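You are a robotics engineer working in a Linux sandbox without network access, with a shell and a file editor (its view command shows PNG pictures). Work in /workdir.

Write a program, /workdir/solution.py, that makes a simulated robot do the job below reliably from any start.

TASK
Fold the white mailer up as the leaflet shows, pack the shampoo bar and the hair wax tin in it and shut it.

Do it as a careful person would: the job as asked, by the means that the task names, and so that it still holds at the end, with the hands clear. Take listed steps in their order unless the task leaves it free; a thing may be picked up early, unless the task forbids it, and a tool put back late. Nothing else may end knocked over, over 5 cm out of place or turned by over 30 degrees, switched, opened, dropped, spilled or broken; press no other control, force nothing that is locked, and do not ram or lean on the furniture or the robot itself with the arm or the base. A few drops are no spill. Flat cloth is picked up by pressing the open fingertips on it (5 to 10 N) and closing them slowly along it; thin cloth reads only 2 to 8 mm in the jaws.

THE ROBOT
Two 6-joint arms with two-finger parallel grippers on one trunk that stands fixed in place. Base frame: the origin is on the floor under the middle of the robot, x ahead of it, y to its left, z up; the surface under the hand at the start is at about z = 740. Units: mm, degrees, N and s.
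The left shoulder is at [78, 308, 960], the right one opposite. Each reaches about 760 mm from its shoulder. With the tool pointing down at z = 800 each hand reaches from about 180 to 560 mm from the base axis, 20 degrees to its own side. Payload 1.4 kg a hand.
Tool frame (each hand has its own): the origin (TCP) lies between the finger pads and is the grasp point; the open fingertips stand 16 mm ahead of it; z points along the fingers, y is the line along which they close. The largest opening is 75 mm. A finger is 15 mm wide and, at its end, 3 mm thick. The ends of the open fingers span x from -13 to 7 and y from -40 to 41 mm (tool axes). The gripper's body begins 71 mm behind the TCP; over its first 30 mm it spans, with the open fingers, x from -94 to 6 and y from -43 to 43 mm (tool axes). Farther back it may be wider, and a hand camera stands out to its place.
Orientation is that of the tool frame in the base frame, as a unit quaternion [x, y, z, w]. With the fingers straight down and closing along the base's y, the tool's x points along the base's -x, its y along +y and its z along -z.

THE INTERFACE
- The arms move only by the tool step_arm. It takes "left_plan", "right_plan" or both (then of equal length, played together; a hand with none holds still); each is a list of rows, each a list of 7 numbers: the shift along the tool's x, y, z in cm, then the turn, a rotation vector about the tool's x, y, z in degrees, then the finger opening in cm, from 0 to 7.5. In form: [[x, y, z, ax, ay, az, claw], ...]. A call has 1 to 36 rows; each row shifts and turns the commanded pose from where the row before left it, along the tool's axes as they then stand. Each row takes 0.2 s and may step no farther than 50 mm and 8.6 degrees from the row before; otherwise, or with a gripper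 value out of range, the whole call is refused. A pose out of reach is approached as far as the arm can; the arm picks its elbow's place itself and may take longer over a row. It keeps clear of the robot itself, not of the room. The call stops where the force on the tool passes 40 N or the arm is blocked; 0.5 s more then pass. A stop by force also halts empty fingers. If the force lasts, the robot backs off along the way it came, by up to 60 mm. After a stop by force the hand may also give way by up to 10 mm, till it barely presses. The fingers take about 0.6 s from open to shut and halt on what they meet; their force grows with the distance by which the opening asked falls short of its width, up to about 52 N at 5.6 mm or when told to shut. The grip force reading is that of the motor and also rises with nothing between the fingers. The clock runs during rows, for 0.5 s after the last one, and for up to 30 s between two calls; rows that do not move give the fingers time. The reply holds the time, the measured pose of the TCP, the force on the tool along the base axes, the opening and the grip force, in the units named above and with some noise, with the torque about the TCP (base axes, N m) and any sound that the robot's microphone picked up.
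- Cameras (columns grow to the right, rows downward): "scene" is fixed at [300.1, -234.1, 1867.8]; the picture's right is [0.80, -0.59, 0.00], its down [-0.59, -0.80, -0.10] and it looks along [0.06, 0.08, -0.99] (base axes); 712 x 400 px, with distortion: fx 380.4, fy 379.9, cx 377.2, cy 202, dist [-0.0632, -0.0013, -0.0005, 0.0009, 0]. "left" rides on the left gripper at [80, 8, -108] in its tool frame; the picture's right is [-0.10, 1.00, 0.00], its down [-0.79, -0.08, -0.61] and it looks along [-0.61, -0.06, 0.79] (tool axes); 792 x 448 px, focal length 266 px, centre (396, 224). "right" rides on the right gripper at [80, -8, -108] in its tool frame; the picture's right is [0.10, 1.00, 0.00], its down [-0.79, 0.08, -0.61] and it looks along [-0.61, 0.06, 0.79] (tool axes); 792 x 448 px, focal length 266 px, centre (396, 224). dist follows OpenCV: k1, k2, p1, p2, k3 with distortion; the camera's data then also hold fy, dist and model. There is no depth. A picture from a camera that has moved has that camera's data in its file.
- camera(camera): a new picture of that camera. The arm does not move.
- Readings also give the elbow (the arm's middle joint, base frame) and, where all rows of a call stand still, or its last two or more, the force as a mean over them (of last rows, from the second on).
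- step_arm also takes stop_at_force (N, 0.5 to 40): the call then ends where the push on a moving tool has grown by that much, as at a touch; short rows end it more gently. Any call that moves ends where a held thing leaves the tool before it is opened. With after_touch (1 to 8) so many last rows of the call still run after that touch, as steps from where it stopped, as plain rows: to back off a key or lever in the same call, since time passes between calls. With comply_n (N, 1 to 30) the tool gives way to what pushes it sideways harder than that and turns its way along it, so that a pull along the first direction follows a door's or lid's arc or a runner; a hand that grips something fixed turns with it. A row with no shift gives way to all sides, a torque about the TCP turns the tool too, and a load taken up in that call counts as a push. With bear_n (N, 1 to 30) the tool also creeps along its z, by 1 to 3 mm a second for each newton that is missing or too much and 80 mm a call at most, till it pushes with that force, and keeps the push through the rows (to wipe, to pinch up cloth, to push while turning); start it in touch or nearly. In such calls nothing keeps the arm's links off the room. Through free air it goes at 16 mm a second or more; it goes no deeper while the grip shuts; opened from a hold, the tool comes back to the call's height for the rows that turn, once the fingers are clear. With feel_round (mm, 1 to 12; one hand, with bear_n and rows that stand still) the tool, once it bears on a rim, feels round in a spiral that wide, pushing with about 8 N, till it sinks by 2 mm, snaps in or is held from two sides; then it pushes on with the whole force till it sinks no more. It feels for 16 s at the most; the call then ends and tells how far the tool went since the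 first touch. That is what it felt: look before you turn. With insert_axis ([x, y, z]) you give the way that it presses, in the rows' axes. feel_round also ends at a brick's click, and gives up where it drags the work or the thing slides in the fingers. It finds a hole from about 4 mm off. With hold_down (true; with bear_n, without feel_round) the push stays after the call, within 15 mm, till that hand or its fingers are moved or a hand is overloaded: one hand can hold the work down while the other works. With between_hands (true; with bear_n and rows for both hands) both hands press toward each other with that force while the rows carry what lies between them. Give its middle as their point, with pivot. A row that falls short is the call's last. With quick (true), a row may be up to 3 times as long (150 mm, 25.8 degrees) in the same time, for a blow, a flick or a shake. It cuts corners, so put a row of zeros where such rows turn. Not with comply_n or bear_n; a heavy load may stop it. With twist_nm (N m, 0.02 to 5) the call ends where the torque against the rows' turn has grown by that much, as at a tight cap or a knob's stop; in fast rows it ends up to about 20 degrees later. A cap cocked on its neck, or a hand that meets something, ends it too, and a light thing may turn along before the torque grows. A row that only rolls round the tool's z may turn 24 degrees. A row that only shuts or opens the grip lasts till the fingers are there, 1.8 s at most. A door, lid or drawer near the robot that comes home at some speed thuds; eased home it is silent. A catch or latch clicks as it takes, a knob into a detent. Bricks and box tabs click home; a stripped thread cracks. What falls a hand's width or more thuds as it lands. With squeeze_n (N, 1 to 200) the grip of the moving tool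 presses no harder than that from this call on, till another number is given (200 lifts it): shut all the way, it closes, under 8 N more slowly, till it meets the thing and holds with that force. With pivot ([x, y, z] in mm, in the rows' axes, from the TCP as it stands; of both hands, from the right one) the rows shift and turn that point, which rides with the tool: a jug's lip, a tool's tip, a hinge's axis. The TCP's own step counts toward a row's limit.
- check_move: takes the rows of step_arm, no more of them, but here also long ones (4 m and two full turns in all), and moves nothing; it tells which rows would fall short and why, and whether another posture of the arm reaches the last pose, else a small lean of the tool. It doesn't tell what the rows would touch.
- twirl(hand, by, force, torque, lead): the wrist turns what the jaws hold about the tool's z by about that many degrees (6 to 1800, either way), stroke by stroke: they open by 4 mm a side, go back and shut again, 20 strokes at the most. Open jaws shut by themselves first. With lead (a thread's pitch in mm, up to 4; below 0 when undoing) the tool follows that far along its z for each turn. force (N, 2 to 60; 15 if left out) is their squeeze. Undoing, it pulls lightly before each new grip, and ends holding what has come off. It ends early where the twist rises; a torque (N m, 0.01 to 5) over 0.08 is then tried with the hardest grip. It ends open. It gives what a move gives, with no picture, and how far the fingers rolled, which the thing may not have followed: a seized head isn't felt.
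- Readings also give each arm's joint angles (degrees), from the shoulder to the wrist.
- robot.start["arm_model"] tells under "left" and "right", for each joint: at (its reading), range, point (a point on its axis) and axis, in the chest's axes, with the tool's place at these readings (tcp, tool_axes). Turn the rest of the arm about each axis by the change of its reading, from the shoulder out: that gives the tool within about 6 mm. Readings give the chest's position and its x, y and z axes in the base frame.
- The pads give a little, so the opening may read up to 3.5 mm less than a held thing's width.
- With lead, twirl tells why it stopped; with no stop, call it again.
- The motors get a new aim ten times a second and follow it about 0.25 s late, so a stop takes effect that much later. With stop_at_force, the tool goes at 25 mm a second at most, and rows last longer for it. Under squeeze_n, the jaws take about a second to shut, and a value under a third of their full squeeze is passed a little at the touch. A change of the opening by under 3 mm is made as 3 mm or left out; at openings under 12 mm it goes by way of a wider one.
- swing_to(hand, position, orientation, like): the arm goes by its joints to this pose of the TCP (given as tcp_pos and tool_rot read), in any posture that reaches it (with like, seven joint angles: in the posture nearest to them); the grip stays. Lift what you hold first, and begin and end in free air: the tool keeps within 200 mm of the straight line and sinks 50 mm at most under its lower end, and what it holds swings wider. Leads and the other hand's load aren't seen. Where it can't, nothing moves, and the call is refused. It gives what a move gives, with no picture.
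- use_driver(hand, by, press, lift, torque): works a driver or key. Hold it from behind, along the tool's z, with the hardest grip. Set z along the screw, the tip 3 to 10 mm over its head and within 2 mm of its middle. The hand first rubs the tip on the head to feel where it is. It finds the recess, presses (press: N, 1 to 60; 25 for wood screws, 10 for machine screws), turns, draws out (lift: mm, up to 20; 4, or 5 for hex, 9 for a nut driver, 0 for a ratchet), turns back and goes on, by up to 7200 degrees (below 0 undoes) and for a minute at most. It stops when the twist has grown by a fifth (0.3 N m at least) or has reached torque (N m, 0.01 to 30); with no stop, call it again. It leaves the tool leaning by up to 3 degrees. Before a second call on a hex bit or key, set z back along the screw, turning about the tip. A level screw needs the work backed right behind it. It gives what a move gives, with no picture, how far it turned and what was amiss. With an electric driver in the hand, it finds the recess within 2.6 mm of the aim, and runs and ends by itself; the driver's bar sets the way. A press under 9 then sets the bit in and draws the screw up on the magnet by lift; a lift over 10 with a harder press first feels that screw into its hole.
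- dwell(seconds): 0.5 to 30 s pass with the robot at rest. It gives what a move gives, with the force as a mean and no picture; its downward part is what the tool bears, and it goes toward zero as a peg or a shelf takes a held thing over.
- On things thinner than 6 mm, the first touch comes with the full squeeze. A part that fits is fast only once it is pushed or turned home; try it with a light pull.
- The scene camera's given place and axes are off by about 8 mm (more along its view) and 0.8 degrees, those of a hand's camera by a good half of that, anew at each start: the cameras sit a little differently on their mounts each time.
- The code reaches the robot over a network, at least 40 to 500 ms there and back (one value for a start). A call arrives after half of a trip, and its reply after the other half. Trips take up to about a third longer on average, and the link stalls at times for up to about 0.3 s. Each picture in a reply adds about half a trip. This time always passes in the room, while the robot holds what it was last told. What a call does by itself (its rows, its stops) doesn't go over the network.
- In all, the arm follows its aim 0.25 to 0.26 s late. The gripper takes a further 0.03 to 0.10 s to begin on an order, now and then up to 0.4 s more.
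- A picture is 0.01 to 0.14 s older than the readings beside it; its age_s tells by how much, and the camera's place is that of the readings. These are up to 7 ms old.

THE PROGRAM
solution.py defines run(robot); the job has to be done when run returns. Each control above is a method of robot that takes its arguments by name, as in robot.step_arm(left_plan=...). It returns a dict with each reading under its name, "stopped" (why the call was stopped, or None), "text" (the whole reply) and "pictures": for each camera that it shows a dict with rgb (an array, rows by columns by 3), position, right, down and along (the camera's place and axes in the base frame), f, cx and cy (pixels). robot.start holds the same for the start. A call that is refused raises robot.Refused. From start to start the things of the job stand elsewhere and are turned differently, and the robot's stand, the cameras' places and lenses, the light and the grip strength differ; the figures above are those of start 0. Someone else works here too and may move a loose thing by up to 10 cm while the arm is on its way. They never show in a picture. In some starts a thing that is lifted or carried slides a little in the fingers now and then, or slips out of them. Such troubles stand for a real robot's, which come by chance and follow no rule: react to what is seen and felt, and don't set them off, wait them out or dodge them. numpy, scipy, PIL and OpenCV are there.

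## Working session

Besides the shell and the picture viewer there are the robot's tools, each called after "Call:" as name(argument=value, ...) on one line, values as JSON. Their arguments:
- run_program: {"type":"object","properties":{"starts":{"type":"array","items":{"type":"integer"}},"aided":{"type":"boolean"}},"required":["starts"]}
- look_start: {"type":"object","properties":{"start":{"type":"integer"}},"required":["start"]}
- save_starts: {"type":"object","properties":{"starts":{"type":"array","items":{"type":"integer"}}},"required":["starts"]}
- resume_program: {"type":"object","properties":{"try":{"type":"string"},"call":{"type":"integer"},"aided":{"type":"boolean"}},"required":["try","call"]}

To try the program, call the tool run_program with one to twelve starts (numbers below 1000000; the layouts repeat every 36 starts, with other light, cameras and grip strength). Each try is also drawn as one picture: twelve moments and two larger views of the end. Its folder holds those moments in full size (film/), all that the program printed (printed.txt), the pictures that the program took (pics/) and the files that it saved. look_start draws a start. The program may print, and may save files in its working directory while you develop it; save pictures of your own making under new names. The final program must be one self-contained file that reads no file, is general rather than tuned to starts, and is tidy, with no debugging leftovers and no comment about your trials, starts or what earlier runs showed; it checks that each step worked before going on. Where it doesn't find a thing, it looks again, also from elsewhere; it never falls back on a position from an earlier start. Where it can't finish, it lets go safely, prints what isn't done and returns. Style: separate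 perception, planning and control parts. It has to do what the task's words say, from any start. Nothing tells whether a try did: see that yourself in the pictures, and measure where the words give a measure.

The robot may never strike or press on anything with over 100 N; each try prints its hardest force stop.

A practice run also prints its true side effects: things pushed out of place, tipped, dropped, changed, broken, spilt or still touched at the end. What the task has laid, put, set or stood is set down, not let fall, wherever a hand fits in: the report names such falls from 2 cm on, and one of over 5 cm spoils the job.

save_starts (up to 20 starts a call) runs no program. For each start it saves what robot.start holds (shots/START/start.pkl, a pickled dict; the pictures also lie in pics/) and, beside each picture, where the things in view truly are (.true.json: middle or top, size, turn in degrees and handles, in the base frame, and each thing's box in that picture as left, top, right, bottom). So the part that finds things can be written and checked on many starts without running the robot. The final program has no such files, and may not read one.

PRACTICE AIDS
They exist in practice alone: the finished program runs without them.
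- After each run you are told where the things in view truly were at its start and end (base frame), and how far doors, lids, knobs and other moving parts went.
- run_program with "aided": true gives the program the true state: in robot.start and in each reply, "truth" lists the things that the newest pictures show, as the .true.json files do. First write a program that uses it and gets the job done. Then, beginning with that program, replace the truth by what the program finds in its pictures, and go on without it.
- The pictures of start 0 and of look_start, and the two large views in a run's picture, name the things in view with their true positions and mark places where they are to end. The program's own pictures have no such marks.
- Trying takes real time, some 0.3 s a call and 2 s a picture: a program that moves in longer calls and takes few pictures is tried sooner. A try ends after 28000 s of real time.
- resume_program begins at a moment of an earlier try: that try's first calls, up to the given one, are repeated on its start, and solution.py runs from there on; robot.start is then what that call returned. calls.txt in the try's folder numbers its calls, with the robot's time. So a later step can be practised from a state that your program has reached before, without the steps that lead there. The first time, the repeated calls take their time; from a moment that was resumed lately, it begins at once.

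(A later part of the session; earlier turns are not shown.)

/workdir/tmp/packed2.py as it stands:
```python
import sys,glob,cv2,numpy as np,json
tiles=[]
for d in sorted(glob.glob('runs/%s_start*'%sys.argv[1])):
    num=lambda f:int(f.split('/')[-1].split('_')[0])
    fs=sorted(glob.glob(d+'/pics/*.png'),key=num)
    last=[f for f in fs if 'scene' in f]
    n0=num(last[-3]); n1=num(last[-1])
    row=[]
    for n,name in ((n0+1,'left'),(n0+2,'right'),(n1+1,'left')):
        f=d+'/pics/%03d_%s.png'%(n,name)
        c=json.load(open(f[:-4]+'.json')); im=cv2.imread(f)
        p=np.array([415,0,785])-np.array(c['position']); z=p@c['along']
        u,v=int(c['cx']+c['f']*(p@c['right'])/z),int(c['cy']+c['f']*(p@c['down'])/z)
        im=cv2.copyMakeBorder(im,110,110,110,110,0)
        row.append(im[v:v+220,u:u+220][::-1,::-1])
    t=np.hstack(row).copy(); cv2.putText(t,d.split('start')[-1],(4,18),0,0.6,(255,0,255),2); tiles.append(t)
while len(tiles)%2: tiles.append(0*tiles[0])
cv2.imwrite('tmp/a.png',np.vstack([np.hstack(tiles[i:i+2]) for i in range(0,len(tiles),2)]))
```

Call:
run_program(starts=[222,223,224,225,226,227,228,229,230,231,232,233])

```text
start 222: the program ran to its end; ended at 1118 s after 625 calls; force stops 0; side effects: none; picture: runs/105_start222/film.png
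truly, at the start (base frame, mm): white mailer middle [349.0, -161.0, 741.0], turned -122.0 degrees; shampoo bar middle [374.0, 177.0, 750.0], turned 83.0 degrees; white mailer inside top [352.0, -163.0, 743.0], turned -122.0 degrees; hair wax tin middle [523.0, -425.0, 749.0], turned 58.0 degrees; white mailer right back ear middle [362.0, -290.0, 741.0], turned to 0.0 degrees (shut 90.0, open 0.0); white mailer left front ear middle [336.0, -31.0, 741.0], turned to -0.0 degrees (shut 90.0, open 0.0); white mailer right lid wing middle [435.0, -327.0, 741.0], turned to 0.0 degrees (shut 90.0, open 0.0); white mailer right inner wall middle [252.0, -313.0, 741.0], turned to -0.0 degrees (shut 90.0, open 0.0); white mailer right wall top middle [269.0, -285.0, 741.0], turned to -0.0 degrees (shut 90.0, open 0.0); white mailer right outer wall middle [288.0, -257.0, 741.0], turned to -0.0 degrees (shut 90.0, open 0.0); white mailer front wall middle [280.0, -117.0, 741.0], turned to 0.0 degrees (shut 90.0, open 0.0); white mailer left outer wall middle [410.0, -64.0, 741.0], turned to -0.0 degrees (shut 90.0, open 0.0); white mailer left wall top middle [428.0, -36.0, 741.0], turned to -0.0 degrees (shut 90.0, open 0.0); white mailer back wall middle [418.0, -205.0, 741.0], turned to -0.0 degrees (shut 90.0, open 0.0); white mailer left inner wall middle [446.0, -8.0, 741.0], turned to -0.0 degrees (shut 90.0, open 0.0); white mailer lid middle [486.0, -248.0, 741.0], turned to -0.0 degrees (shut 90.0, open 0.0)
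truly, at the end (base frame, mm): white mailer left wall top middle [410.0, 87.0, 802.0], turned to 94.0 degrees (shut 90.0, open 0.0); white mailer right wall top middle [411.0, -74.0, 802.0], turned to 94.1 degrees (shut 90.0, open 0.0); white mailer left outer wall middle [410.0, 90.0, 772.0], turned to 89.6 degrees (shut 90.0, open 0.0); white mailer right outer wall middle [411.0, -77.0, 772.0], turned to 89.6 degrees (shut 90.0, open 0.0); white mailer left inner wall middle [410.0, 83.0, 772.0], turned to 85.3 degrees (shut 90.0, open 0.0); white mailer left lid wing middle [411.0, 79.0, 778.0], turned to 89.0 degrees (shut 90.0, open 0.0); white mailer right inner wall middle [411.0, -70.0, 772.0], turned to 85.2 degrees (shut 90.0, open 0.0); white mailer right lid wing middle [413.0, -66.0, 778.0], turned to 89.0 degrees (shut 90.0, open 0.0); white mailer lid middle [411.0, 6.0, 800.0], turned to 91.4 degrees (shut 90.0, open 0.0); white mailer front wall middle [359.0, 6.0, 772.0], turned to 89.3 degrees (shut 90.0, open 0.0); white mailer back wall middle [461.0, 7.0, 772.0], turned to 91.1 degrees (shut 90.0, open 0.0)
truly, parts that move: white mailer right back ear turns from 90 (shut) to 0 (open) degrees: 0 at the start, -23.1 to 168.8 on the way, 90.3 at the end; white mailer left front ear turns from 90 (shut) to 0 (open) degrees: -0 at the start, -14.6 to 164.8 on the way, 89.5 at the end; white mailer right lid wing turns from 90 (shut) to 0 (open) degrees: 0 at the start, 0 to 148.1 on the way, 89 at the end; white mailer right inner wall turns from 90 (shut) to 0 (open) degrees: -0 at the start, -0 to 108.8 on the way, 85.2 at the end; white mailer right wall top turns from 90 (shut) to 0 (open) degrees: -0 at the start, -0 to 98.9 on the way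, 94.1 at the end; white mailer right outer wall turns from 90 (shut) to 0 (open) degrees: -0 at the start, -0 to 90.4 on the way, 89.6 at the end; white mailer front wall turns from 90 (shut) to 0 (open) degrees: 0 at the start, 0 to 141.9 on the way, 89.3 at the end; white mailer left outer wall turns from 90 (shut) to 0 (open) degrees: -0 at the start, -0 to 90.5 on the way, 89.6 at the end
Trouble when trying to pack the thing on the right: stopped in row 3 (right hand): the held thing left the tool; the commanded pose is now the measured one.
Trouble when trying to pack the thing on the right: stopped in row 9 (right hand): the held thing left the tool; the commanded pose is now the measured one.
The mailer is folded, packed and shut.

start 223: the program ran to its end; ended at 1274 s after 621 calls; force stops 0; side effects: none; picture: runs/105_start223/film.png
truly, at the start (base frame, mm): white mailer middle [458.0, -86.0, 741.0], turned -103.0 degrees; shampoo bar middle [485.0, 300.0, 750.0], turned -66.0 degrees; white mailer inside top [462.0, -87.0, 743.0], turned -103.0 degrees; hair wax tin middle [530.0, -364.0, 749.0], turned 44.0 degrees; white mailer right inner wall middle [416.0, -262.0, 741.0], turned to -0.0 degrees (shut 90.0, open 0.0); white mailer right wall top middle [424.0, -230.0, 741.0], turned to -0.0 degrees (shut 90.0, open 0.0); white mailer right front ear middle [356.0, -167.0, 741.0], turned to -0.0 degrees (shut 90.0, open 0.0); white mailer right outer wall middle [431.0, -197.0, 741.0], turned to -0.0 degrees (shut 90.0, open 0.0)
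truly, at the end (base frame, mm): white mailer left wall top middle [417.0, 88.0, 802.0], turned to 93.8 degrees (shut 90.0, open 0.0); white mailer left outer wall middle [417.0, 91.0, 772.0], turned to 89.6 degrees (shut 90.0, open 0.0); white mailer right wall top middle [420.0, -72.0, 802.0], turned to 94.1 degrees (shut 90.0, open 0.0); white mailer left inner wall middle [417.0, 84.0, 772.0], turned to 85.5 degrees (shut 90.0, open 0.0); white mailer left lid wing middle [419.0, 80.0, 778.0], turned to 89.2 degrees (shut 90.0, open 0.0); white mailer right outer wall middle [420.0, -76.0, 772.0], turned to 89.6 degrees (shut 90.0, open 0.0); white mailer right inner wall middle [420.0, -69.0, 772.0], turned to 85.2 degrees (shut 90.0, open 0.0); white mailer right lid wing middle [421.0, -64.0, 778.0], turned to 89.8 degrees (shut 90.0, open 0.0); white mailer lid middle [419.0, 8.0, 800.0], turned to 91.4 degrees (shut 90.0, open 0.0); white mailer front wall middle [367.0, 7.0, 772.0], turned to 89.3 degrees (shut 90.0, open 0.0); white mailer back wall middle [469.0, 9.0, 772.0], turned to 91.1 degrees (shut 90.0, open 0.0)
truly, parts that move: white mailer right inner wall turns from 90 (shut) to 0 (open) degrees: -0 at the start, -0 to 109.5 on the way, 85.2 at the end; white mailer right wall top turns from 90 (shut) to 0 (open) degrees: -0 at the start, -0 to 98.7 on the way, 94.1 at the end; white mailer right front ear turns from 90 (shut) to 0 (open) degrees: -0 at the start, -10.3 to 162.7 on the way, 89.9 at the end; white mailer right outer wall turns from 90 (shut) to 0 (open) degrees: -0 at the start, -0 to 90.5 on the way, 89.6 at the end; white mailer right back ear turns from 90 (shut) to 0 (open) degrees: 0 at the start, -18.5 to 168.5 on the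 way, 89.7 at the end; white mailer front wall turns from 90 (shut) to 0 (open) degrees: 0 at the start, 0 to 139.8 on the way, 89.3 at the end; white mailer right lid wing turns from 90 (shut) to 0 (open) degrees: 0 at the start, 0 to 151.6 on the way, 89.8 at the end; white mailer left inner wall turns from 90 (shut) to 0 (open) degrees: -0 at the start, -0 to 112.6 on the way, 85.5 at the end
The mailer is folded, packed and shut.

start 224: the program ran to its end; ended at 1047 s after 547 calls; force stops 0; side effects: none; picture: runs/105_start224/film.png
truly, at the start (base frame, mm): white mailer middle [409.0, 152.0, 741.0], turned 38.0 degrees; shampoo bar middle [612.0, 349.0, 750.0], turned 52.0 degrees; white mailer inside top [407.0, 155.0, 743.0], turned 38.0 degrees; hair wax tin middle [521.0, -376.0, 749.0], turned -35.0 degrees; white mailer tuck flap middle [263.0, 341.0, 741.0], turned to -0.0 degrees (shut 90.0, open 0.0); white mailer right lid wing middle [384.0, 338.0, 741.0], turned to 0.0 degrees (shut 90.0, open 0.0); white mailer lid middle [310.0, 280.0, 741.0], turned to -0.0 degrees (shut 90.0, open 0.0); white mailer right back ear middle [441.0, 278.0, 741.0], turned to 0.0 degrees (shut 90.0, open 0.0); white mailer left lid wing middle [235.0, 222.0, 741.0], turned to 0.0 degrees (shut 90.0, open 0.0); white mailer back wall middle [359.0, 217.0, 741.0], turned to -0.0 degrees (shut 90.0, open 0.0)
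truly, at the end (base frame, mm): white mailer right wall top middle [403.0, -84.0, 802.0], turned to 94.0 degrees (shut 90.0, open 0.0); white mailer left wall top middle [403.0, 77.0, 802.0], turned to 94.0 degrees (shut 90.0, open 0.0); white mailer right outer wall middle [403.0, -87.0, 772.0], turned to 89.6 degrees (shut 90.0, open 0.0); white mailer left outer wall middle [403.0, 80.0, 772.0], turned to 89.6 degrees (shut 90.0, open 0.0); white mailer right inner wall middle [403.0, -80.0, 772.0], turned to 85.3 degrees (shut 90.0, open 0.0); white mailer right lid wing middle [404.0, -75.0, 778.0], turned to 90.3 degrees (shut 90.0, open 0.0); white mailer left inner wall middle [403.0, 73.0, 772.0], turned to 85.3 degrees (shut 90.0, open 0.0); white mailer left lid wing middle [404.0, 69.0, 778.0], turned to 89.0 degrees (shut 90.0, open 0.0); white mailer lid middle [403.0, -3.0, 800.0], turned to 91.5 degrees (shut 90.0, open 0.0); white mailer front wall middle [351.0, -4.0, 772.0], turned to 89.3 degrees (shut 90.0, open 0.0); white mailer back wall middle [454.0, -3.0, 772.0], turned to 91.1 degrees (shut 90.0, open 0.0)
truly, parts that move: white mailer tuck flap turns from 90 (shut) to 0 (open) degrees: -0 at the start, -1.4 to 116.1 on the way, 88.1 at the end; white mailer right lid wing turns from 90 (shut) to 0 (open) degrees: 0 at the start, -1.6 to 152.7 on the way, 90.3 at the end; white mailer lid turns from 90 (shut) to 0 (open) degrees: -0 at the start, -21.4 to 91.5 on the way, 91.5 at the end; white mailer right back ear turns from 90 (shut) to 0 (open) degrees: 0 at the start, -23.1 to 168.5 on the way, 90.4 at the end; white mailer left lid wing turns from 90 (shut) to 0 (open) degrees: 0 at the start, 0 to 148.9 on the way, 89 at the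 end; white mailer back wall turns from 90 (shut) to 0 (open) degrees: -0 at the start, -0 to 144.7 on the way, 91.1 at the end; white mailer left back ear turns from 90 (shut) to 0 (open) degrees: 0 at the start, -23.1 to 155.7 on the way, 89.4 at the end; white mailer right outer wall turns from 90 (shut) to 0 (open) degrees: -0 at the start, -0 to 90.5 on the way, 89.6 at the end
The mailer is folded, packed and shut.

start 225: the program ran to its end; ended at 1158 s after 596 calls; force stops 0; side effects: none; picture: runs/105_start225/film.png
truly, at the start (base frame, mm): white mailer middle [368.0, 1.0, 741.0], turned 150.0 degrees; shampoo bar middle [430.0, 312.0, 750.0], turned 139.0 degrees; white mailer inside top [366.0, -2.0, 743.0], turned 150.0 degrees; hair wax tin middle [461.0, -280.0, 749.0], turned -127.0 degrees; white mailer right front ear middle [320.0, 122.0, 741.0], turned to -0.0 degrees (shut 90.0, open 0.0); white mailer lid middle [286.0, -139.0, 741.0], turned to -0.0 degrees (shut 90.0, open 0.0); white mailer back wall middle [326.0, -70.0, 741.0], turned to -0.0 degrees (shut 90.0, open 0.0); white mailer left lid wing middle [367.0, -187.0, 741.0], turned to 0.0 degrees (shut 90.0, open 0.0); white mailer right outer wall middle [269.0, 59.0, 741.0], turned to -0.0 degrees (shut 90.0, open 0.0); white mailer right wall top middle [240.0, 76.0, 741.0], turned to -0.0 degrees (shut 90.0, open 0.0); white mailer left back ear middle [416.0, -120.0, 741.0], turned to 0.0 degrees (shut 90.0, open 0.0); white mailer right inner wall middle [212.0, 92.0, 741.0], turned to -0.0 degrees (shut 90.0, open 0.0); white mailer tuck flap middle [247.0, -205.0, 741.0], turned to -0.0 degrees (shut 90.0, open 0.0); white mailer right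 lid wing middle [204.0, -92.0, 741.0], turned to 0.0 degrees (shut 90.0, open 0.0); white mailer front wall middle [409.0, 72.0, 741.0], turned to 0.0 degrees (shut 90.0, open 0.0); white mailer right back ear middle [239.0, -17.0, 741.0], turned to 0.0 degrees (shut 90.0, open 0.0)
truly, at the end (base frame, mm): white mailer left wall top middle [420.0, 83.0, 802.0], turned to 94.4 degrees (shut 90.0, open 0.0); white mailer right wall top middle [420.0, -78.0, 802.0], turned to 94.0 degrees (shut 90.0, open 0.0); white mailer left outer wall middle [420.0, 86.0, 772.0], turned to 89.6 degrees (shut 90.0, open 0.0); white mailer right outer wall middle [420.0, -81.0, 772.0], turned to 89.6 degrees (shut 90.0, open 0.0); white mailer left inner wall middle [420.0, 79.0, 772.0], turned to 84.9 degrees (shut 90.0, open 0.0); white mailer right inner wall middle [420.0, -74.0, 772.0], turned to 85.3 degrees (shut 90.0, open 0.0); white mailer left lid wing middle [421.0, 75.0, 778.0], turned to 89.0 degrees (shut 90.0, open 0.0); white mailer right lid wing middle [421.0, -70.0, 778.0], turned to 89.0 degrees (shut 90.0, open 0.0); white mailer lid middle [420.0, 2.0, 800.0], turned to 91.5 degrees (shut 90.0, open 0.0); white mailer front wall middle [368.0, 2.0, 772.0], turned to 89.3 degrees (shut 90.0, open 0.0); white mailer back wall middle [471.0, 2.0, 772.0], turned to 91.1 degrees (shut 90.0, open 0.0)
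truly, parts that move: white mailer right front ear turns from 90 (shut) to 0 (open) degrees: -0 at the start, -19.6 to 166.1 on the way, 90 at the end; white mailer lid turns from 90 (shut) to 0 (open) degrees: -0 at the start, -21.8 to 91.5 on the way, 91.5 at the end; white mailer back wall turns from 90 (shut) to 0 (open) degrees: -0 at the start, -0 to 143.2 on the way, 91.1 at the end; white mailer left lid wing turns from 90 (shut) to 0 (open) degrees: 0 at the start, -1.3 to 147.1 on the way, 89 at the end; white mailer right outer wall turns from 90 (shut) to 0 (open) degrees: -0 at the start, -0 to 90.4 on the way, 89.6 at the end; white mailer right wall top turns from 90 (shut) to 0 (open) degrees: -0 at the start, -0 to 98.8 on the way, 94 at the end; white mailer left back ear turns from 90 (shut) to 0 (open) degrees: 0 at the start, -18.9 to 158.9 on the way, 89.4 at the end; white mailer right inner wall turns from 90 (shut) to 0 (open) degrees: -0 at the start, -0 to 112.9 on the way, 85.3 at the end
Trouble when trying to pack the thing on the left: stopped in row 10 (left hand): the held thing left the tool; the commanded pose is now the measured one.
The mailer is folded, packed and shut.

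start 226: the program ran to its end; ended at 1092 s after 597 calls; force stops 0; side effects: none; picture: runs/105_start226/film.png
truly, at the start (base frame, mm): white mailer middle [439.0, -51.0, 741.0], turned 27.0 degrees; shampoo bar middle [548.0, 186.0, 750.0], turned -29.0 degrees; white mailer inside top [438.0, -48.0, 743.0], turned 27.0 degrees; hair wax tin middle [406.0, -292.0, 749.0], turned 165.0 degrees; white mailer left inner wall middle [279.0, -134.0, 741.0], turned to -0.0 degrees (shut 90.0, open 0.0); white mailer left wall top middle [308.0, -119.0, 741.0], turned to -0.0 degrees (shut 90.0, open 0.0); white mailer left outer wall middle [338.0, -103.0, 741.0], turned to -0.0 degrees (shut 90.0, open 0.0); white mailer left front ear middle [385.0, -170.0, 741.0], turned to -0.0 degrees (shut 90.0, open 0.0); white mailer left back ear middle [311.0, -27.0, 741.0], turned to 0.0 degrees (shut 90.0, open 0.0); white mailer front wall middle [477.0, -124.0, 741.0], turned to 0.0 degrees (shut 90.0, open 0.0); white mailer left lid wing middle [281.0, 50.0, 741.0], turned to 0.0 degrees (shut 90.0, open 0.0); white mailer back wall middle [402.0, 22.0, 741.0], turned to -0.0 degrees (shut 90.0, open 0.0); white mailer tuck flap middle [330.0, 161.0, 741.0], turned to -0.0 degrees (shut 90.0, open 0.0); white mailer lid middle [365.0, 93.0, 741.0], turned to -0.0 degrees (shut 90.0, open 0.0); white mailer right front ear middle [567.0, -76.0, 741.0], turned to -0.0 degrees (shut 90.0, open 0.0); white mailer right outer wall middle [541.0, 1.0, 741.0], turned to -0.0 degrees (shut 90.0, open 0.0)
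truly, at the end (base frame, mm): white mailer right wall top middle [410.0, -85.0, 802.0], turned to 94.0 degrees (shut 90.0, open 0.0); white mailer left wall top middle [407.0, 76.0, 802.0], turned to 94.4 degrees (shut 90.0, open 0.0); white mailer right outer wall middle [410.0, -88.0, 772.0], turned to 89.6 degrees (shut 90.0, open 0.0); white mailer right inner wall middle [410.0, -81.0, 772.0], turned to 85.3 degrees (shut 90.0, open 0.0); white mailer right lid wing middle [411.0, -77.0, 778.0], turned to 89.0 degrees (shut 90.0, open 0.0); white mailer left outer wall middle [407.0, 79.0, 772.0], turned to 89.6 degrees (shut 90.0, open 0.0); white mailer left inner wall middle [407.0, 72.0, 772.0], turned to 84.9 degrees (shut 90.0, open 0.0); white mailer left lid wing middle [408.0, 68.0, 778.0], turned to 89.0 degrees (shut 90.0, open 0.0); white mailer lid middle [409.0, -5.0, 800.0], turned to 91.4 degrees (shut 90.0, open 0.0); white mailer front wall middle [356.0, -5.0, 772.0], turned to 89.3 degrees (shut 90.0, open 0.0); white mailer back wall middle [459.0, -4.0, 772.0], turned to 91.1 degrees (shut 90.0, open 0.0)
truly, parts that move: white mailer left inner wall turns from 90 (shut) to 0 (open) degrees: -0 at the start, -0 to 113.8 on the way, 84.9 at the end; white mailer left wall top turns from 90 (shut) to 0 (open) degrees: -0 at the start, -0 to 98.1 on the way, 94.4 at the end; white mailer left outer wall turns from 90 (shut) to 0 (open) degrees: -0 at the start, -0 to 90.5 on the way, 89.6 at the end; white mailer left front ear turns from 90 (shut) to 0 (open) degrees: -0 at the start, -13.9 to 165.1 on the way, 89.4 at the end; white mailer left back ear turns from 90 (shut) to 0 (open) degrees: 0 at the start, -25.8 to 167.9 on the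 way, 89.5 at the end; white mailer front wall turns from 90 (shut) to 0 (open) degrees: 0 at the start, 0 to 141.6 on the way, 89.3 at the end; white mailer left lid wing turns from 90 (shut) to 0 (open) degrees: 0 at the start, 0 to 144 on the way, 89 at the end; white mailer back wall turns from 90 (shut) to 0 (open) degrees: -0 at the start, -0 to 145.8 on the way, 91.1 at the end
Trouble when trying to raise the front wall: the front wall does not stand.
The mailer is folded, packed and shut.

start 227: the program ran to its end; ended at 1180 s after 596 calls; force stops 0; side effects: none; picture: runs/105_start227/film.png
truly, at the start (base frame, mm): white mailer middle [541.0, 217.0, 741.0], turned 162.0 degrees; shampoo bar middle [499.0, 467.0, 750.0], turned -15.0 degrees; white mailer inside top [539.0, 213.0, 743.0], turned 162.0 degrees; hair wax tin middle [456.0, -199.0, 749.0], turned -65.0 degrees; white mailer right inner wall middle [369.0, 273.0, 741.0], turned to -0.0 degrees (shut 90.0, open 0.0); white mailer right wall top middle [400.0, 263.0, 741.0], turned to -0.0 degrees (shut 90.0, open 0.0); white mailer right outer wall middle [432.0, 252.0, 741.0], turned to -0.0 degrees (shut 90.0, open 0.0); white mailer right front ear middle [468.0, 325.0, 741.0], turned to -0.0 degrees (shut 90.0, open 0.0); white mailer right back ear middle [418.0, 172.0, 741.0], turned to 0.0 degrees (shut 90.0, open 0.0); white mailer front wall middle [566.0, 295.0, 741.0], turned to 0.0 degrees (shut 90.0, open 0.0); white mailer right lid wing middle [401.0, 92.0, 741.0], turned to 0.0 degrees (shut 90.0, open 0.0); white mailer back wall middle [515.0, 139.0, 741.0], turned to -0.0 degrees (shut 90.0, open 0.0); white mailer lid middle [491.0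, 63.0, 741.0], turned to -0.0 degrees (shut 90.0, open 0.0); white mailer left front ear middle [663.0, 262.0, 741.0], turned to -0.0 degrees (shut 90.0, open 0.0); white mailer left outer wall middle [649.0, 182.0, 741.0], turned to -0.0 degrees (shut 90.0, open 0.0); white mailer left back ear middle [613.0, 109.0, 741.0], turned to 0.0 degrees (shut 90.0, open 0.0)
truly, at the end (base frame, mm): white mailer left wall top middle [419.0, 83.0, 802.0], turned to 93.9 degrees (shut 90.0, open 0.0); white mailer right wall top middle [419.0, -78.0, 802.0], turned to 94.1 degrees (shut 90.0, open 0.0); white mailer left outer wall middle [419.0, 86.0, 772.0], turned to 89.6 degrees (shut 90.0, open 0.0); white mailer left inner wall middle [419.0, 79.0, 772.0], turned to 85.4 degrees (shut 90.0, open 0.0); white mailer left lid wing middle [421.0, 75.0, 778.0], turned to 89.0 degrees (shut 90.0, open 0.0); white mailer right outer wall middle [419.0, -81.0, 772.0], turned to 89.6 degrees (shut 90.0, open 0.0); white mailer right inner wall middle [419.0, -74.0, 772.0], turned to 85.2 degrees (shut 90.0, open 0.0); white mailer right lid wing middle [421.0, -70.0, 778.0], turned to 89.0 degrees (shut 90.0, open 0.0); white mailer lid middle [420.0, 3.0, 800.0], turned to 91.5 degrees (shut 90.0, open 0.0); white mailer front wall middle [367.0, 2.0, 772.0], turned to 89.3 degrees (shut 90.0, open 0.0); white mailer back wall middle [470.0, 3.0, 772.0], turned to 91.1 degrees (shut 90.0, open 0.0)
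truly, parts that move: white mailer right inner wall turns from 90 (shut) to 0 (open) degrees: -0 at the start, -0 to 112 on the way, 85.2 at the end; white mailer right wall top turns from 90 (shut) to 0 (open) degrees: -0 at the start, -0 to 98.9 on the way, 94.1 at the end; white mailer right outer wall turns from 90 (shut) to 0 (open) degrees: -0 at the start, -0 to 90.5 on the way, 89.6 at the end; white mailer right front ear turns from 90 (shut) to 0 (open) degrees: -0 at the start, -6.8 to 168.3 on the way, 89.4 at the end; white mailer right back ear turns from 90 (shut) to 0 (open) degrees: 0 at the start, -18.1 to 169.4 on the way, 90 at the end; white mailer front wall turns from 90 (shut) to 0 (open) degrees: 0 at the start, 0 to 138.1 on the way, 89.3 at the end; white mailer right lid wing turns from 90 (shut) to 0 (open) degrees: 0 at the start, 0 to 148.8 on the way, 89 at the end; white mailer back wall turns from 90 (shut) to 0 (open) degrees: -0 at the start, -0 to 142.9 on the way, 91.1 at the end
Trouble when trying to make room on the right: stopped in row 3 (right hand): the held thing left the tool; the commanded pose is now the measured one.
The mailer is folded, packed and shut.

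start 228: the program ran to its end; ended at 1085 s after 618 calls; force stops 0; side effects: none; picture: runs/105_start228/film.png
truly, at the start (base frame, mm): white mailer middle [477.0, -18.0, 741.0], turned -53.0 degrees; shampoo bar middle [516.0, 260.0, 750.0], turned 57.0 degrees; white mailer inside top [480.0, -16.0, 743.0], turned -53.0 degrees; hair wax tin middle [473.0, -325.0, 749.0], turned 128.0 degrees; white mailer left inner wall middle [368.0, 126.0, 741.0], turned to -0.0 degrees (shut 90.0, open 0.0); white mailer left wall top middle [388.0, 100.0, 741.0], turned to -0.0 degrees (shut 90.0, open 0.0); white mailer left outer wall middle [408.0, 73.0, 741.0], turned to -0.0 degrees (shut 90.0, open 0.0); white mailer left front ear middle [351.0, 15.0, 741.0], turned to -0.0 degrees (shut 90.0, open 0.0); white mailer front wall middle [412.0, -67.0, 741.0], turned to 0.0 degrees (shut 90.0, open 0.0); white mailer left back ear middle [479.0, 112.0, 741.0], turned to 0.0 degrees (shut 90.0, open 0.0); white mailer right front ear middle [474.0, -148.0, 741.0], turned to -0.0 degrees (shut 90.0, open 0.0); white mailer right outer wall middle [546.0, -109.0, 741.0], turned to -0.0 degrees (shut 90.0, open 0.0); white mailer left lid wing middle [550.0, 155.0, 741.0], turned to 0.0 degrees (shut 90.0, open 0.0); white mailer back wall middle [542.0, 32.0, 741.0], turned to -0.0 degrees (shut 90.0, open 0.0); white mailer right wall top middle [566.0, -136.0, 741.0], turned to -0.0 degrees (shut 90.0, open 0.0); white mailer right inner wall middle [586.0, -162.0, 741.0], turned to -0.0 degrees (shut 90.0, open 0.0)
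truly, at the end (base frame, mm): white mailer left wall top middle [416.0, 81.0, 802.0], turned to 93.9 degrees (shut 90.0, open 0.0); white mailer right wall top middle [418.0, -79.0, 802.0], turned to 94.2 degrees (shut 90.0, open 0.0); white mailer left outer wall middle [416.0, 85.0, 772.0], turned to 89.6 degrees (shut 90.0, open 0.0); white mailer right outer wall middle [419.0, -82.0, 772.0], turned to 89.6 degrees (shut 90.0, open 0.0); white mailer left inner wall middle [417.0, 77.0, 772.0], turned to 85.4 degrees (shut 90.0, open 0.0); white mailer left lid wing middle [418.0, 73.0, 778.0], turned to 89.0 degrees (shut 90.0, open 0.0); white mailer right inner wall middle [418.0, -75.0, 772.0], turned to 85.2 degrees (shut 90.0, open 0.0); white mailer right lid wing middle [420.0, -71.0, 778.0], turned to 89.0 degrees (shut 90.0, open 0.0); white mailer lid middle [418.0, 1.0, 800.0], turned to 91.5 degrees (shut 90.0, open 0.0); white mailer front wall middle [366.0, 0.0, 772.0], turned to 89.3 degrees (shut 90.0, open 0.0); white mailer back wall middle [468.0, 2.0, 772.0], turned to 91.1 degrees (shut 90.0, open 0.0)
truly, parts that move: white mailer left inner wall turns from 90 (shut) to 0 (open) degrees: -0 at the start, -0 to 113.4 on the way, 85.4 at the end; white mailer left wall top turns from 90 (shut) to 0 (open) degrees: -0 at the start, -0 to 95.3 on the way, 93.9 at the end; white mailer left outer wall turns from 90 (shut) to 0 (open) degrees: -0 at the start, -0 to 90.5 on the way, 89.6 at the end; white mailer left front ear turns from 90 (shut) to 0 (open) degrees: -0 at the start, -13.1 to 163.4 on the way, 89.4 at the end; white mailer front wall turns from 90 (shut) to 0 (open) degrees: 0 at the start, 0 to 141.2 on the way, 89.3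 at the end; white mailer left back ear turns from 90 (shut) to 0 (open) degrees: 0 at the start, -20.8 to 159.6 on the way, 89.4 at the end; white mailer right front ear turns from 90 (shut) to 0 (open) degrees: -0 at the start, -13.1 to 167.1 on the way, 89.9 at the end; white mailer right outer wall turns from 90 (shut) to 0 (open) degrees: -0 at the start, -0 to 90.5 on the way, 89.6 at the end
The mailer is folded, packed and shut.

start 229: the program ran to its end; ended at 1408 s after 651 calls; force stops 0; side effects: none; picture: runs/105_start229/film.png
truly, at the start (base frame, mm): white mailer middle [433.0, -151.0, 741.0], turned 106.0 degrees; shampoo bar middle [445.0, 366.0, 750.0], turned -110.0 degrees; white mailer inside top [429.0, -152.0, 743.0], turned 106.0 degrees; hair wax tin middle [395.0, -441.0, 749.0], turned 124.0 degrees; white mailer back wall middle [354.0, -174.0, 741.0], turned to -0.0 degrees (shut 90.0, open 0.0); white mailer lid middle [277.0, -197.0, 741.0], turned to -0.0 degrees (shut 90.0, open 0.0); white mailer left back ear middle [385.0, -272.0, 741.0], turned to 0.0 degrees (shut 90.0, open 0.0); white mailer left lid wing middle [304.0, -287.0, 741.0], turned to 0.0 degrees (shut 90.0, open 0.0); white mailer tuck flap middle [204.0, -218.0, 741.0], turned to -0.0 degrees (shut 90.0, open 0.0); white mailer right lid wing middle [250.0, -106.0, 741.0], turned to 0.0 degrees (shut 90.0, open 0.0); white mailer right back ear middle [327.0, -75.0, 741.0], turned to 0.0 degrees (shut 90.0, open 0.0); white mailer left outer wall middle [465.0, -260.0, 741.0], turned to -0.0 degrees (shut 90.0, open 0.0); white mailer left wall top middle [475.0, -292.0, 741.0], turned to -0.0 degrees (shut 90.0, open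 0.0); white mailer right outer wall middle [401.0, -41.0, 741.0], turned to -0.0 degrees (shut 90.0, open 0.0); white mailer left inner wall middle [484.0, -324.0, 741.0], turned to -0.0 degrees (shut 90.0, open 0.0); white mailer front wall middle [511.0, -128.0, 741.0], turned to 0.0 degrees (shut 90.0, open 0.0)
truly, at the end (base frame, mm): white mailer middle [398.0, 2.0, 741.0], turned -90.0 degrees; shampoo bar middle [484.0, 462.0, 750.0], turned -180.0 degrees; white mailer inside top [402.0, 2.0, 743.0], turned -90.0 degrees; hair wax tin middle [395.0, -441.0, 749.0], turned 124.0 degrees; white mailer right inner wall middle [399.0, -179.0, 744.0], turned to 0.5 degrees (shut 90.0, open 0.0); white mailer right wall top middle [399.0, -146.0, 742.0], turned to 0.8 degrees (shut 90.0, open 0.0); white mailer right lid wing middle [448.0, -92.0, 852.0], turned to 0.0 degrees (shut 90.0, open 0.0); white mailer right front ear middle [343.0, -101.0, 770.0], turned to -10.2 degrees (shut 90.0, open 0.0); white mailer left lid wing middle [447.0, 96.0, 852.0], turned to -0.1 degrees (shut 90.0, open 0.0); white mailer right outer wall middle [399.0, -112.0, 742.0], turned to 0.8 degrees (shut 90.0, open 0.0); white mailer left wall top middle [398.0, 82.0, 802.0], turned to 94.3 degrees (shut 90.0, open 0.0); white mailer right back ear middle [455.0, -100.0, 770.0], turned to -10.2 degrees (shut 90.0, open 0.0); white mailer left front ear middle [368.0, 82.0, 771.0], turned to 89.4 degrees (shut 90.0, open 0.0); white mailer left outer wall middle [398.0, 85.0, 772.0], turned to 89.6 degrees (shut 90.0, open 0.0); white mailer left inner wall middle [398.0, 78.0, 772.0], turned to 85.0 degrees (shut 90.0, open 0.0); white mailer left back ear middle [427.0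, 82.0, 771.0], turned to 89.4 degrees (shut 90.0, open 0.0)
truly, parts that move: white mailer back wall turns from 90 (shut) to 0 (open) degrees: -0 at the start, -0 to 145.4 on the way, 89.1 at the end; white mailer lid turns from 90 (shut) to 0 (open) degrees: -0 at the start, -3.8 to 31.9 on the way, 4.7 at the end; white mailer left back ear turns from 90 (shut) to 0 (open) degrees: 0 at the start, -24.8 to 165.3 on the way, 89.4 at the end; white mailer left lid wing turns from 90 (shut) to 0 (open) degrees: 0 at the start, -1.4 to 0.6 on the way, -0.1 at the end; white mailer tuck flap turns from 90 (shut) to 0 (open) degrees: -0 at the start, -1.6 to 5.9 on the way, -0.4 at the end; white mailer right lid wing turns from 90 (shut) to 0 (open) degrees: 0 at the start, 0 to 0 on the way, 0 at the end; white mailer right back ear turns from 90 (shut) to 0 (open) degrees: 0 at the start, -24.8 to 0 on the way, -10.2 at the end; white mailer left outer wall turns from 90 (shut) to 0 (open) degrees: -0 at the start, -0 to 90.5 on the way, 89.6 at the end
Trouble when trying to raise the front wall: a pose was out of reach.
Trouble when trying to raise the front wall: a pose was out of reach.
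Trouble when trying to raise the front wall: a pose was out of reach.
Trouble when trying to raise the front wall: a pose was out of reach.
Trouble when trying to fold the left wall: a pose was out of reach.
Trouble when trying to fold the left wall: a pose was out of reach.
Trouble when trying to fold the left wall: a pose was out of reach.
Trouble when trying to fold the left wall: a pose was out of reach.
Trouble when trying to fold the left wall: a pose was out of reach.
Not done: fold the left wall; lean the lid back; fold the right wall; pack the thing on the left; pack the thing on the right; fold the tuck and the right wing; fold the left wing; shut the lid.

start 230: the program ran to its end; ended at 980 s after 546 calls; force stops 0; side effects: none; picture: runs/105_start230/film.png
truly, at the start (base frame, mm): white mailer middle [451.0, 14.0, 741.0], turned -135.0 degrees; shampoo bar middle [478.0, 245.0, 750.0], turned -77.0 degrees; white mailer inside top [453.0, 11.0, 743.0], turned -135.0 degrees; hair wax tin middle [357.0, -276.0, 749.0], turned 55.0 degrees; white mailer right inner wall middle [323.0, -114.0, 741.0], turned to -0.0 degrees (shut 90.0, open 0.0); white mailer right wall top middle [346.0, -90.0, 741.0], turned to -0.0 degrees (shut 90.0, open 0.0); white mailer right outer wall middle [370.0, -67.0, 741.0], turned to -0.0 degrees (shut 90.0, open 0.0); white mailer right front ear middle [321.0, -1.0, 741.0], turned to -0.0 degrees (shut 90.0, open 0.0); white mailer right back ear middle [435.0, -115.0, 741.0], turned to 0.0 degrees (shut 90.0, open 0.0); white mailer right lid wing middle [499.0, -168.0, 741.0], turned to 0.0 degrees (shut 90.0, open 0.0); white mailer front wall middle [393.0, 72.0, 741.0],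 turned to 0.0 degrees (shut 90.0, open 0.0); white mailer back wall middle [509.0, -44.0, 741.0], turned to -0.0 degrees (shut 90.0, open 0.0); white mailer lid middle [565.0, -101.0, 741.0], turned to -0.0 degrees (shut 90.0, open 0.0); white mailer left front ear middle [466.0, 143.0, 741.0], turned to -0.0 degrees (shut 90.0, open 0.0); white mailer left back ear middle [580.0, 29.0, 741.0], turned to 0.0 degrees (shut 90.0, open 0.0); white mailer left outer wall middle [531.0, 95.0, 741.0], turned to -0.0 degrees (shut 90.0, open 0.0)
truly, at the end (base frame, mm): white mailer left wall top middle [416.0, 83.0, 802.0], turned to 93.9 degrees (shut 90.0, open 0.0); white mailer right wall top middle [417.0, -78.0, 802.0], turned to 94.1 degrees (shut 90.0, open 0.0); white mailer left outer wall middle [416.0, 86.0, 772.0], turned to 89.6 degrees (shut 90.0, open 0.0); white mailer right outer wall middle [417.0, -81.0, 772.0], turned to 89.6 degrees (shut 90.0, open 0.0); white mailer left inner wall middle [416.0, 79.0, 772.0], turned to 85.4 degrees (shut 90.0, open 0.0); white mailer left lid wing middle [418.0, 75.0, 778.0], turned to 89.0 degrees (shut 90.0, open 0.0); white mailer right inner wall middle [417.0, -74.0, 772.0], turned to 85.2 degrees (shut 90.0, open 0.0); white mailer right lid wing middle [418.0, -69.0, 778.0], turned to 90.0 degrees (shut 90.0, open 0.0); white mailer lid middle [417.0, 3.0, 800.0], turned to 91.5 degrees (shut 90.0, open 0.0); white mailer front wall middle [365.0, 2.0, 772.0], turned to 89.3 degrees (shut 90.0, open 0.0); white mailer back wall middle [468.0, 3.0, 772.0], turned to 91.1 degrees (shut 90.0, open 0.0)
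truly, parts that move: white mailer right inner wall turns from 90 (shut) to 0 (open) degrees: -0 at the start, -0 to 110 on the way, 85.2 at the end; white mailer right wall top turns from 90 (shut) to 0 (open) degrees: -0 at the start, -0 to 98.9 on the way, 94.1 at the end; white mailer right outer wall turns from 90 (shut) to 0 (open) degrees: -0 at the start, -0 to 90.5 on the way, 89.6 at the end; white mailer right front ear turns from 90 (shut) to 0 (open) degrees: -0 at the start, -12.4 to 165.7 on the way, 90 at the end; white mailer right back ear turns from 90 (shut) to 0 (open) degrees: 0 at the start, -18.9 to 170.5 on the way, 90 at the end; white mailer right lid wing turns from 90 (shut) to 0 (open) degrees: 0 at the start, 0 to 152.2 on the way, 90 at the end; white mailer front wall turns from 90 (shut) to 0 (open) degrees: 0 at the start, 0 to 140.8 on the way, 89.3 at the end; white mailer back wall turns from 90 (shut) to 0 (open) degrees: -0 at the start, -0 to 143.2 on the way, 91.1 at the end
The mailer is folded, packed and shut.

start 231: the program ran to its end; ended at 1051 s after 558 calls; force stops 1, the hardest at 40 N; side effects: none; picture: runs/105_start231/film.png
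truly, at the start (base frame, mm): white mailer middle [325.0, -92.0, 741.0], turned -145.0 degrees; shampoo bar middle [371.0, 112.0, 750.0], turned 48.0 degrees; white mailer inside top [328.0, -96.0, 743.0], turned -145.0 degrees; hair wax tin middle [407.0, -410.0, 749.0], turned -80.0 degrees; white mailer right lid wing middle [340.0, -280.0, 741.0], turned to 0.0 degrees (shut 90.0, open 0.0); white mailer right back ear middle [287.0, -217.0, 741.0], turned to 0.0 degrees (shut 90.0, open 0.0); white mailer front wall middle [279.0, -25.0, 741.0], turned to 0.0 degrees (shut 90.0, open 0.0); white mailer left front ear middle [364.0, 32.0, 741.0], turned to -0.0 degrees (shut 90.0, open 0.0); white mailer right wall top middle [204.0, -176.0, 741.0], turned to -0.0 degrees (shut 90.0, open 0.0); white mailer right outer wall middle [231.0, -157.0, 741.0], turned to -0.0 degrees (shut 90.0, open 0.0); white mailer right inner wall middle [176.0, -195.0, 741.0], turned to -0.0 degrees (shut 90.0, open 0.0); white mailer lid middle [418.0, -226.0, 741.0], turned to -0.0 degrees (shut 90.0, open 0.0); white mailer back wall middle [372.0, -160.0, 741.0], turned to -0.0 degrees (shut 90.0, open 0.0); white mailer right front ear middle [195.0, -84.0, 741.0], turned to -0.0 degrees (shut 90.0, open 0.0); white mailer left outer wall middle [419.0, -28.0, 741.0], turned to -0.0 degrees (shut 90.0, open 0.0); white mailer tuck flap middle [461.0, -289.0, 741.0], turned to -0.0 degrees (shut 90.0, open 0.0)
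truly, at the end (base frame, mm): white mailer right wall top middle [412.0, -82.0, 802.0], turned to 94.1 degrees (shut 90.0, open 0.0); white mailer left wall top middle [414.0, 79.0, 802.0], turned to 93.9 degrees (shut 90.0, open 0.0); white mailer right outer wall middle [412.0, -85.0, 772.0], turned to 89.6 degrees (shut 90.0, open 0.0); white mailer left outer wall middle [414.0, 82.0, 772.0], turned to 89.6 degrees (shut 90.0, open 0.0); white mailer right inner wall middle [412.0, -78.0, 772.0], turned to 85.2 degrees (shut 90.0, open 0.0); white mailer right lid wing middle [414.0, -74.0, 778.0], turned to 89.0 degrees (shut 90.0, open 0.0); white mailer left inner wall middle [414.0, 75.0, 772.0], turned to 85.4 degrees (shut 90.0, open 0.0); white mailer left lid wing middle [415.0, 71.0, 778.0], turned to 89.1 degrees (shut 90.0, open 0.0); white mailer lid middle [414.0, -1.0, 800.0], turned to 91.5 degrees (shut 90.0, open 0.0); white mailer front wall middle [361.0, -1.0, 772.0], turned to 89.3 degrees (shut 90.0, open 0.0); white mailer tuck flap middle [364.0, -1.0, 771.0], turned to 88.1 degrees (shut 90.0, open 0.0); white mailer back wall middle [464.0, -2.0, 772.0], turned to 91.1 degrees (shut 90.0, open 0.0)
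truly, parts that move: white mailer right lid wing turns from 90 (shut) to 0 (open) degrees: 0 at the start, -0.4 to 149.3 on the way, 89 at the end; white mailer right back ear turns from 90 (shut) to 0 (open) degrees: 0 at the start, -19.5 to 172 on the way, 89.5 at the end; white mailer front wall turns from 90 (shut) to 0 (open) degrees: 0 at the start, 0 to 141.2 on the way, 89.3 at the end; white mailer left front ear turns from 90 (shut) to 0 (open) degrees: -0 at the start, -13.3 to 160.2 on the way, 89.4 at the end; white mailer right wall top turns from 90 (shut) to 0 (open) degrees: -0 at the start, -0 to 99 on the way, 94.1 at the end; white mailer right outer wall turns from 90 (shut) to 0 (open) degrees: -0 at the start, -0 to 90.4 on the way, 89.6 at the end; white mailer right inner wall turns from 90 (shut) to 0 (open) degrees: -0 at the start, -0 to 111.6 on the way, 85.2 at the end; white mailer lid turns from 90 (shut) to 0 (open) degrees: -0 at the start, -21.3 to 91.5 on the way, 91.5 at the end
The mailer is folded, packed and shut.

start 232: the program ran to its end; ended at 993 s after 553 calls; force stops 0; side effects: none; picture: runs/105_start232/film.png
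truly, at the start (base frame, mm): white mailer middle [445.0, 158.0, 741.0], turned 68.0 degrees; shampoo bar middle [398.0, 476.0, 750.0], turned -118.0 degrees; white mailer inside top [442.0, 160.0, 743.0], turned 68.0 degrees; hair wax tin middle [503.0, -181.0, 749.0], turned 30.0 degrees; white mailer right lid wing middle [330.0, 306.0, 741.0], turned to 0.0 degrees (shut 90.0, open 0.0); white mailer tuck flap middle [224.0, 247.0, 741.0], turned to -0.0 degrees (shut 90.0, open 0.0); white mailer right back ear middle [409.0, 283.0, 741.0], turned to 0.0 degrees (shut 90.0, open 0.0); white mailer lid middle [295.0, 219.0, 741.0], turned to -0.0 degrees (shut 90.0, open 0.0); white mailer right inner wall middle [513.0, 326.0, 741.0], turned to -0.0 degrees (shut 90.0, open 0.0); white mailer left inner wall middle [378.0, -10.0, 741.0], turned to -0.0 degrees (shut 90.0, open 0.0)
truly, at the end (base frame, mm): white mailer right wall top middle [414.0, -78.0, 802.0], turned to 93.9 degrees (shut 90.0, open 0.0); white mailer left wall top middle [409.0, 82.0, 802.0], turned to 93.7 degrees (shut 90.0, open 0.0); white mailer right outer wall middle [414.0, -81.0, 772.0], turned to 89.6 degrees (shut 90.0, open 0.0); white mailer left outer wall middle [409.0, 85.0, 772.0], turned to 89.6 degrees (shut 90.0, open 0.0); white mailer right inner wall middle [413.0, -74.0, 772.0], turned to 85.4 degrees (shut 90.0, open 0.0); white mailer right lid wing middle [415.0, -70.0, 778.0], turned to 90.8 degrees (shut 90.0, open 0.0); white mailer left inner wall middle [409.0, 78.0, 772.0], turned to 85.7 degrees (shut 90.0, open 0.0); white mailer left lid wing middle [411.0, 74.0, 778.0], turned to 89.0 degrees (shut 90.0, open 0.0); white mailer lid middle [412.0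, 2.0, 800.0], turned to 91.5 degrees (shut 90.0, open 0.0); white mailer front wall middle [360.0, 1.0, 772.0], turned to 89.3 degrees (shut 90.0, open 0.0); white mailer back wall middle [462.0, 3.0, 772.0], turned to 91.1 degrees (shut 90.0, open 0.0)
truly, parts that move: white mailer right lid wing turns from 90 (shut) to 0 (open) degrees: 0 at the start, -1.1 to 153.6 on the way, 90.8 at the end; white mailer tuck flap turns from 90 (shut) to 0 (open) degrees: -0 at the start, -1.3 to 118.9 on the way, 88.1 at the end; white mailer right back ear turns from 90 (shut) to 0 (open) degrees: 0 at the start, -22.3 to 169.2 on the way, 90.5 at the end; white mailer lid turns from 90 (shut) to 0 (open) degrees: -0 at the start, -23.3 to 91.5 on the way, 91.5 at the end; white mailer right inner wall turns from 90 (shut) to 0 (open) degrees: -0 at the start, -0 to 115.1 on the way, 85.4 at the end; white mailer left inner wall turns from 90 (shut) to 0 (open) degrees: -0 at the start, -0 to 113.3 on the way, 85.7 at the end; white mailer back wall turns from 90 (shut) to 0 (open) degrees: -0 at the start, -0 to 144.4 on the way, 91.1 at the end; white mailer right outer wall turns from 90 (shut) to 0 (open) degrees: -0 at the start, -0 to 90.4 on the way, 89.6 at the end
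The mailer is folded, packed and shut.

start 233: the program ran to its end; ended at 1236 s after 569 calls; force stops 0; side effects: none; picture: runs/105_start233/film.png
truly, at the start (base frame, mm): white mailer middle [395.0, 86.0, 741.0], turned -64.0 degrees; shampoo bar middle [445.0, 332.0, 750.0], turned 31.0 degrees; white mailer inside top [399.0, 88.0, 743.0], turned -64.0 degrees; hair wax tin middle [354.0, -328.0, 749.0], turned -134.0 degrees; white mailer right front ear middle [367.0, -41.0, 741.0], turned to -0.0 degrees (shut 90.0, open 0.0); white mailer front wall middle [322.0, 50.0, 741.0], turned to 0.0 degrees (shut 90.0, open 0.0); white mailer right wall top middle [459.0, -47.0, 741.0], turned to -0.0 degrees (shut 90.0, open 0.0); white mailer right outer wall middle [444.0, -17.0, 741.0], turned to -0.0 degrees (shut 90.0, open 0.0); white mailer right inner wall middle [473.0, -77.0, 741.0], turned to -0.0 degrees (shut 90.0, open 0.0); white mailer right back ear middle [512.0, 28.0, 741.0], turned to 0.0 degrees (shut 90.0, open 0.0); white mailer left front ear middle [278.0, 143.0, 741.0], turned to -0.0 degrees (shut 90.0, open 0.0); white mailer back wall middle [469.0, 121.0, 741.0], turned to -0.0 degrees (shut 90.0, open 0.0); white mailer left outer wall middle [346.0, 189.0, 741.0], turned to -0.0 degrees (shut 90.0, open 0.0); white mailer left inner wall middle [317.0, 249.0, 741.0], turned to -0.0 degrees (shut 90.0, open 0.0); white mailer left wall top middle [331.0, 219.0, 741.0], turned to -0.0 degrees (shut 90.0, open 0.0); white mailer right lid wing middle [582.0, 71.0, 741.0], turned to 0.0 degrees (shut 90.0, open 0.0)
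truly, at the end (base frame, mm): white mailer left wall top middle [412.0, 83.0, 802.0], turned to 94.5 degrees (shut 90.0, open 0.0); white mailer right wall top middle [414.0, -77.0, 802.0], turned to 94.0 degrees (shut 90.0, open 0.0); white mailer left outer wall middle [412.0, 87.0, 772.0], turned to 89.6 degrees (shut 90.0, open 0.0); white mailer left inner wall middle [412.0, 79.0, 772.0], turned to 84.8 degrees (shut 90.0, open 0.0); white mailer left lid wing middle [414.0, 75.0, 778.0], turned to 89.0 degrees (shut 90.0, open 0.0); white mailer right outer wall middle [415.0, -80.0, 772.0], turned to 89.6 degrees (shut 90.0, open 0.0); white mailer right inner wall middle [414.0, -73.0, 772.0], turned to 85.3 degrees (shut 90.0, open 0.0); white mailer right lid wing middle [416.0, -69.0, 778.0], turned to 91.0 degrees (shut 90.0, open 0.0); white mailer lid middle [414.0, 3.0, 800.0], turned to 91.4 degrees (shut 90.0, open 0.0); white mailer front wall middle [362.0, 2.0, 772.0], turned to 89.3 degrees (shut 90.0, open 0.0); white mailer back wall middle [464.0, 4.0, 772.0], turned to 91.1 degrees (shut 90.0, open 0.0)
truly, parts that move: white mailer right front ear turns from 90 (shut) to 0 (open) degrees: -0 at the start, -16.6 to 164.5 on the way, 89.5 at the end; white mailer front wall turns from 90 (shut) to 0 (open) degrees: 0 at the start, 0 to 142.3 on the way, 89.3 at the end; white mailer right wall top turns from 90 (shut) to 0 (open) degrees: -0 at the start, -0 to 98.9 on the way, 94 at the end; white mailer right outer wall turns from 90 (shut) to 0 (open) degrees: -0 at the start, -0 to 90.5 on the way, 89.6 at the end; white mailer right inner wall turns from 90 (shut) to 0 (open) degrees: -0 at the start, -0 to 111.3 on the way, 85.3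 at the end; white mailer right back ear turns from 90 (shut) to 0 (open) degrees: 0 at the start, -21.7 to 168.4 on the way, 91.1 at the end; white mailer left front ear turns from 90 (shut) to 0 (open) degrees: -0 at the start, -16.6 to 166 on the way, 89.5 at the end; white mailer back wall turns from 90 (shut) to 0 (open) degrees: -0 at the start, -0 to 144.2 on the way, 91.1 at the end
The mailer is folded, packed and shut.
```

```bash
cd /workdir; md5sum solution.py; python3 tmp/packed2.py 105; python3 -c "
import cv2; print(cv2.imread('/workdir/tmp/a.png').shape)"; ls runs/105_start229/pics | grep png | tr '\n' ' ' | sed 's/.png//g' | cut -c1-2600
```

```text
5a153ee95c916bdd50d68c47c18bb6ea  solution.py
(400, 1320, 3)
000_left 000_right 000_scene 002_scene 003_left 004_right 007_left 009_left 013_right 016_right 018_scene 020_left 022_left 023_scene 024_right 026_left 029_left 031_left 047_left 050_right 052_left 054_right 061_scene 062_left 063_right 065_left 066_right 073_scene 074_left 075_right 077_left 078_right 085_scene 086_left 087_right 091_left 093_left 096_left 099_right 102_right 105_right 108_left 117_right 127_right 130_right 150_right 151_scene 155_scene 156_left 157_right 161_left 171_left 172_scene 174_right 178_left 209_scene 210_left 211_right 213_left 217_left 218_scene 220_right 226_left 258_scene 259_left 260_right 262_left 264_left 265_scene 267_right 273_left 301_scene 302_left 303_right 305_left 308_left 309_scene 311_right 315_left 335_scene 336_left 337_right 339_left 344_left 345_scene 347_right 350_left 362_left 363_scene 368_scene 369_left 370_right 372_right 381_scene 382_left 383_right 385_right 390_left 391_scene 393_left 402_left 403_scene 405_left 414_left 415_scene 421_left 422_scene 425_left 426_scene 428_left 436_left 448_left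 454_left 476_scene 477_left 478_right 479_scene 480_left 481_right 483_right 489_left 490_scene 492_left 505_left 511_left 532_scene 533_left 534_right 535_scene 536_left 537_right 539_right 546_left 547_scene 549_left 559_left 566_left 587_scene 588_left 589_right 590_scene 591_left 592_right 594_right 601_left 602_scene 604_left 615_left 621_left 643_scene 644_left 645_right 646_scene 647_left 648_right 650_right 655_left 656_scene 658_left 670_left 678_left Traceback (most recent call last):
  File "/workdir/tmp/packed2.py", line 11, in <module>
    c=json.load(open(f[:-4]+'.json')); im=cv2.imread(f)
                ~~~~^^^^^^^^^^^^^^^^
FileNotFoundError: [Errno 2] No such file or directory: 'runs/105_start229/pics/657_left.json'
```

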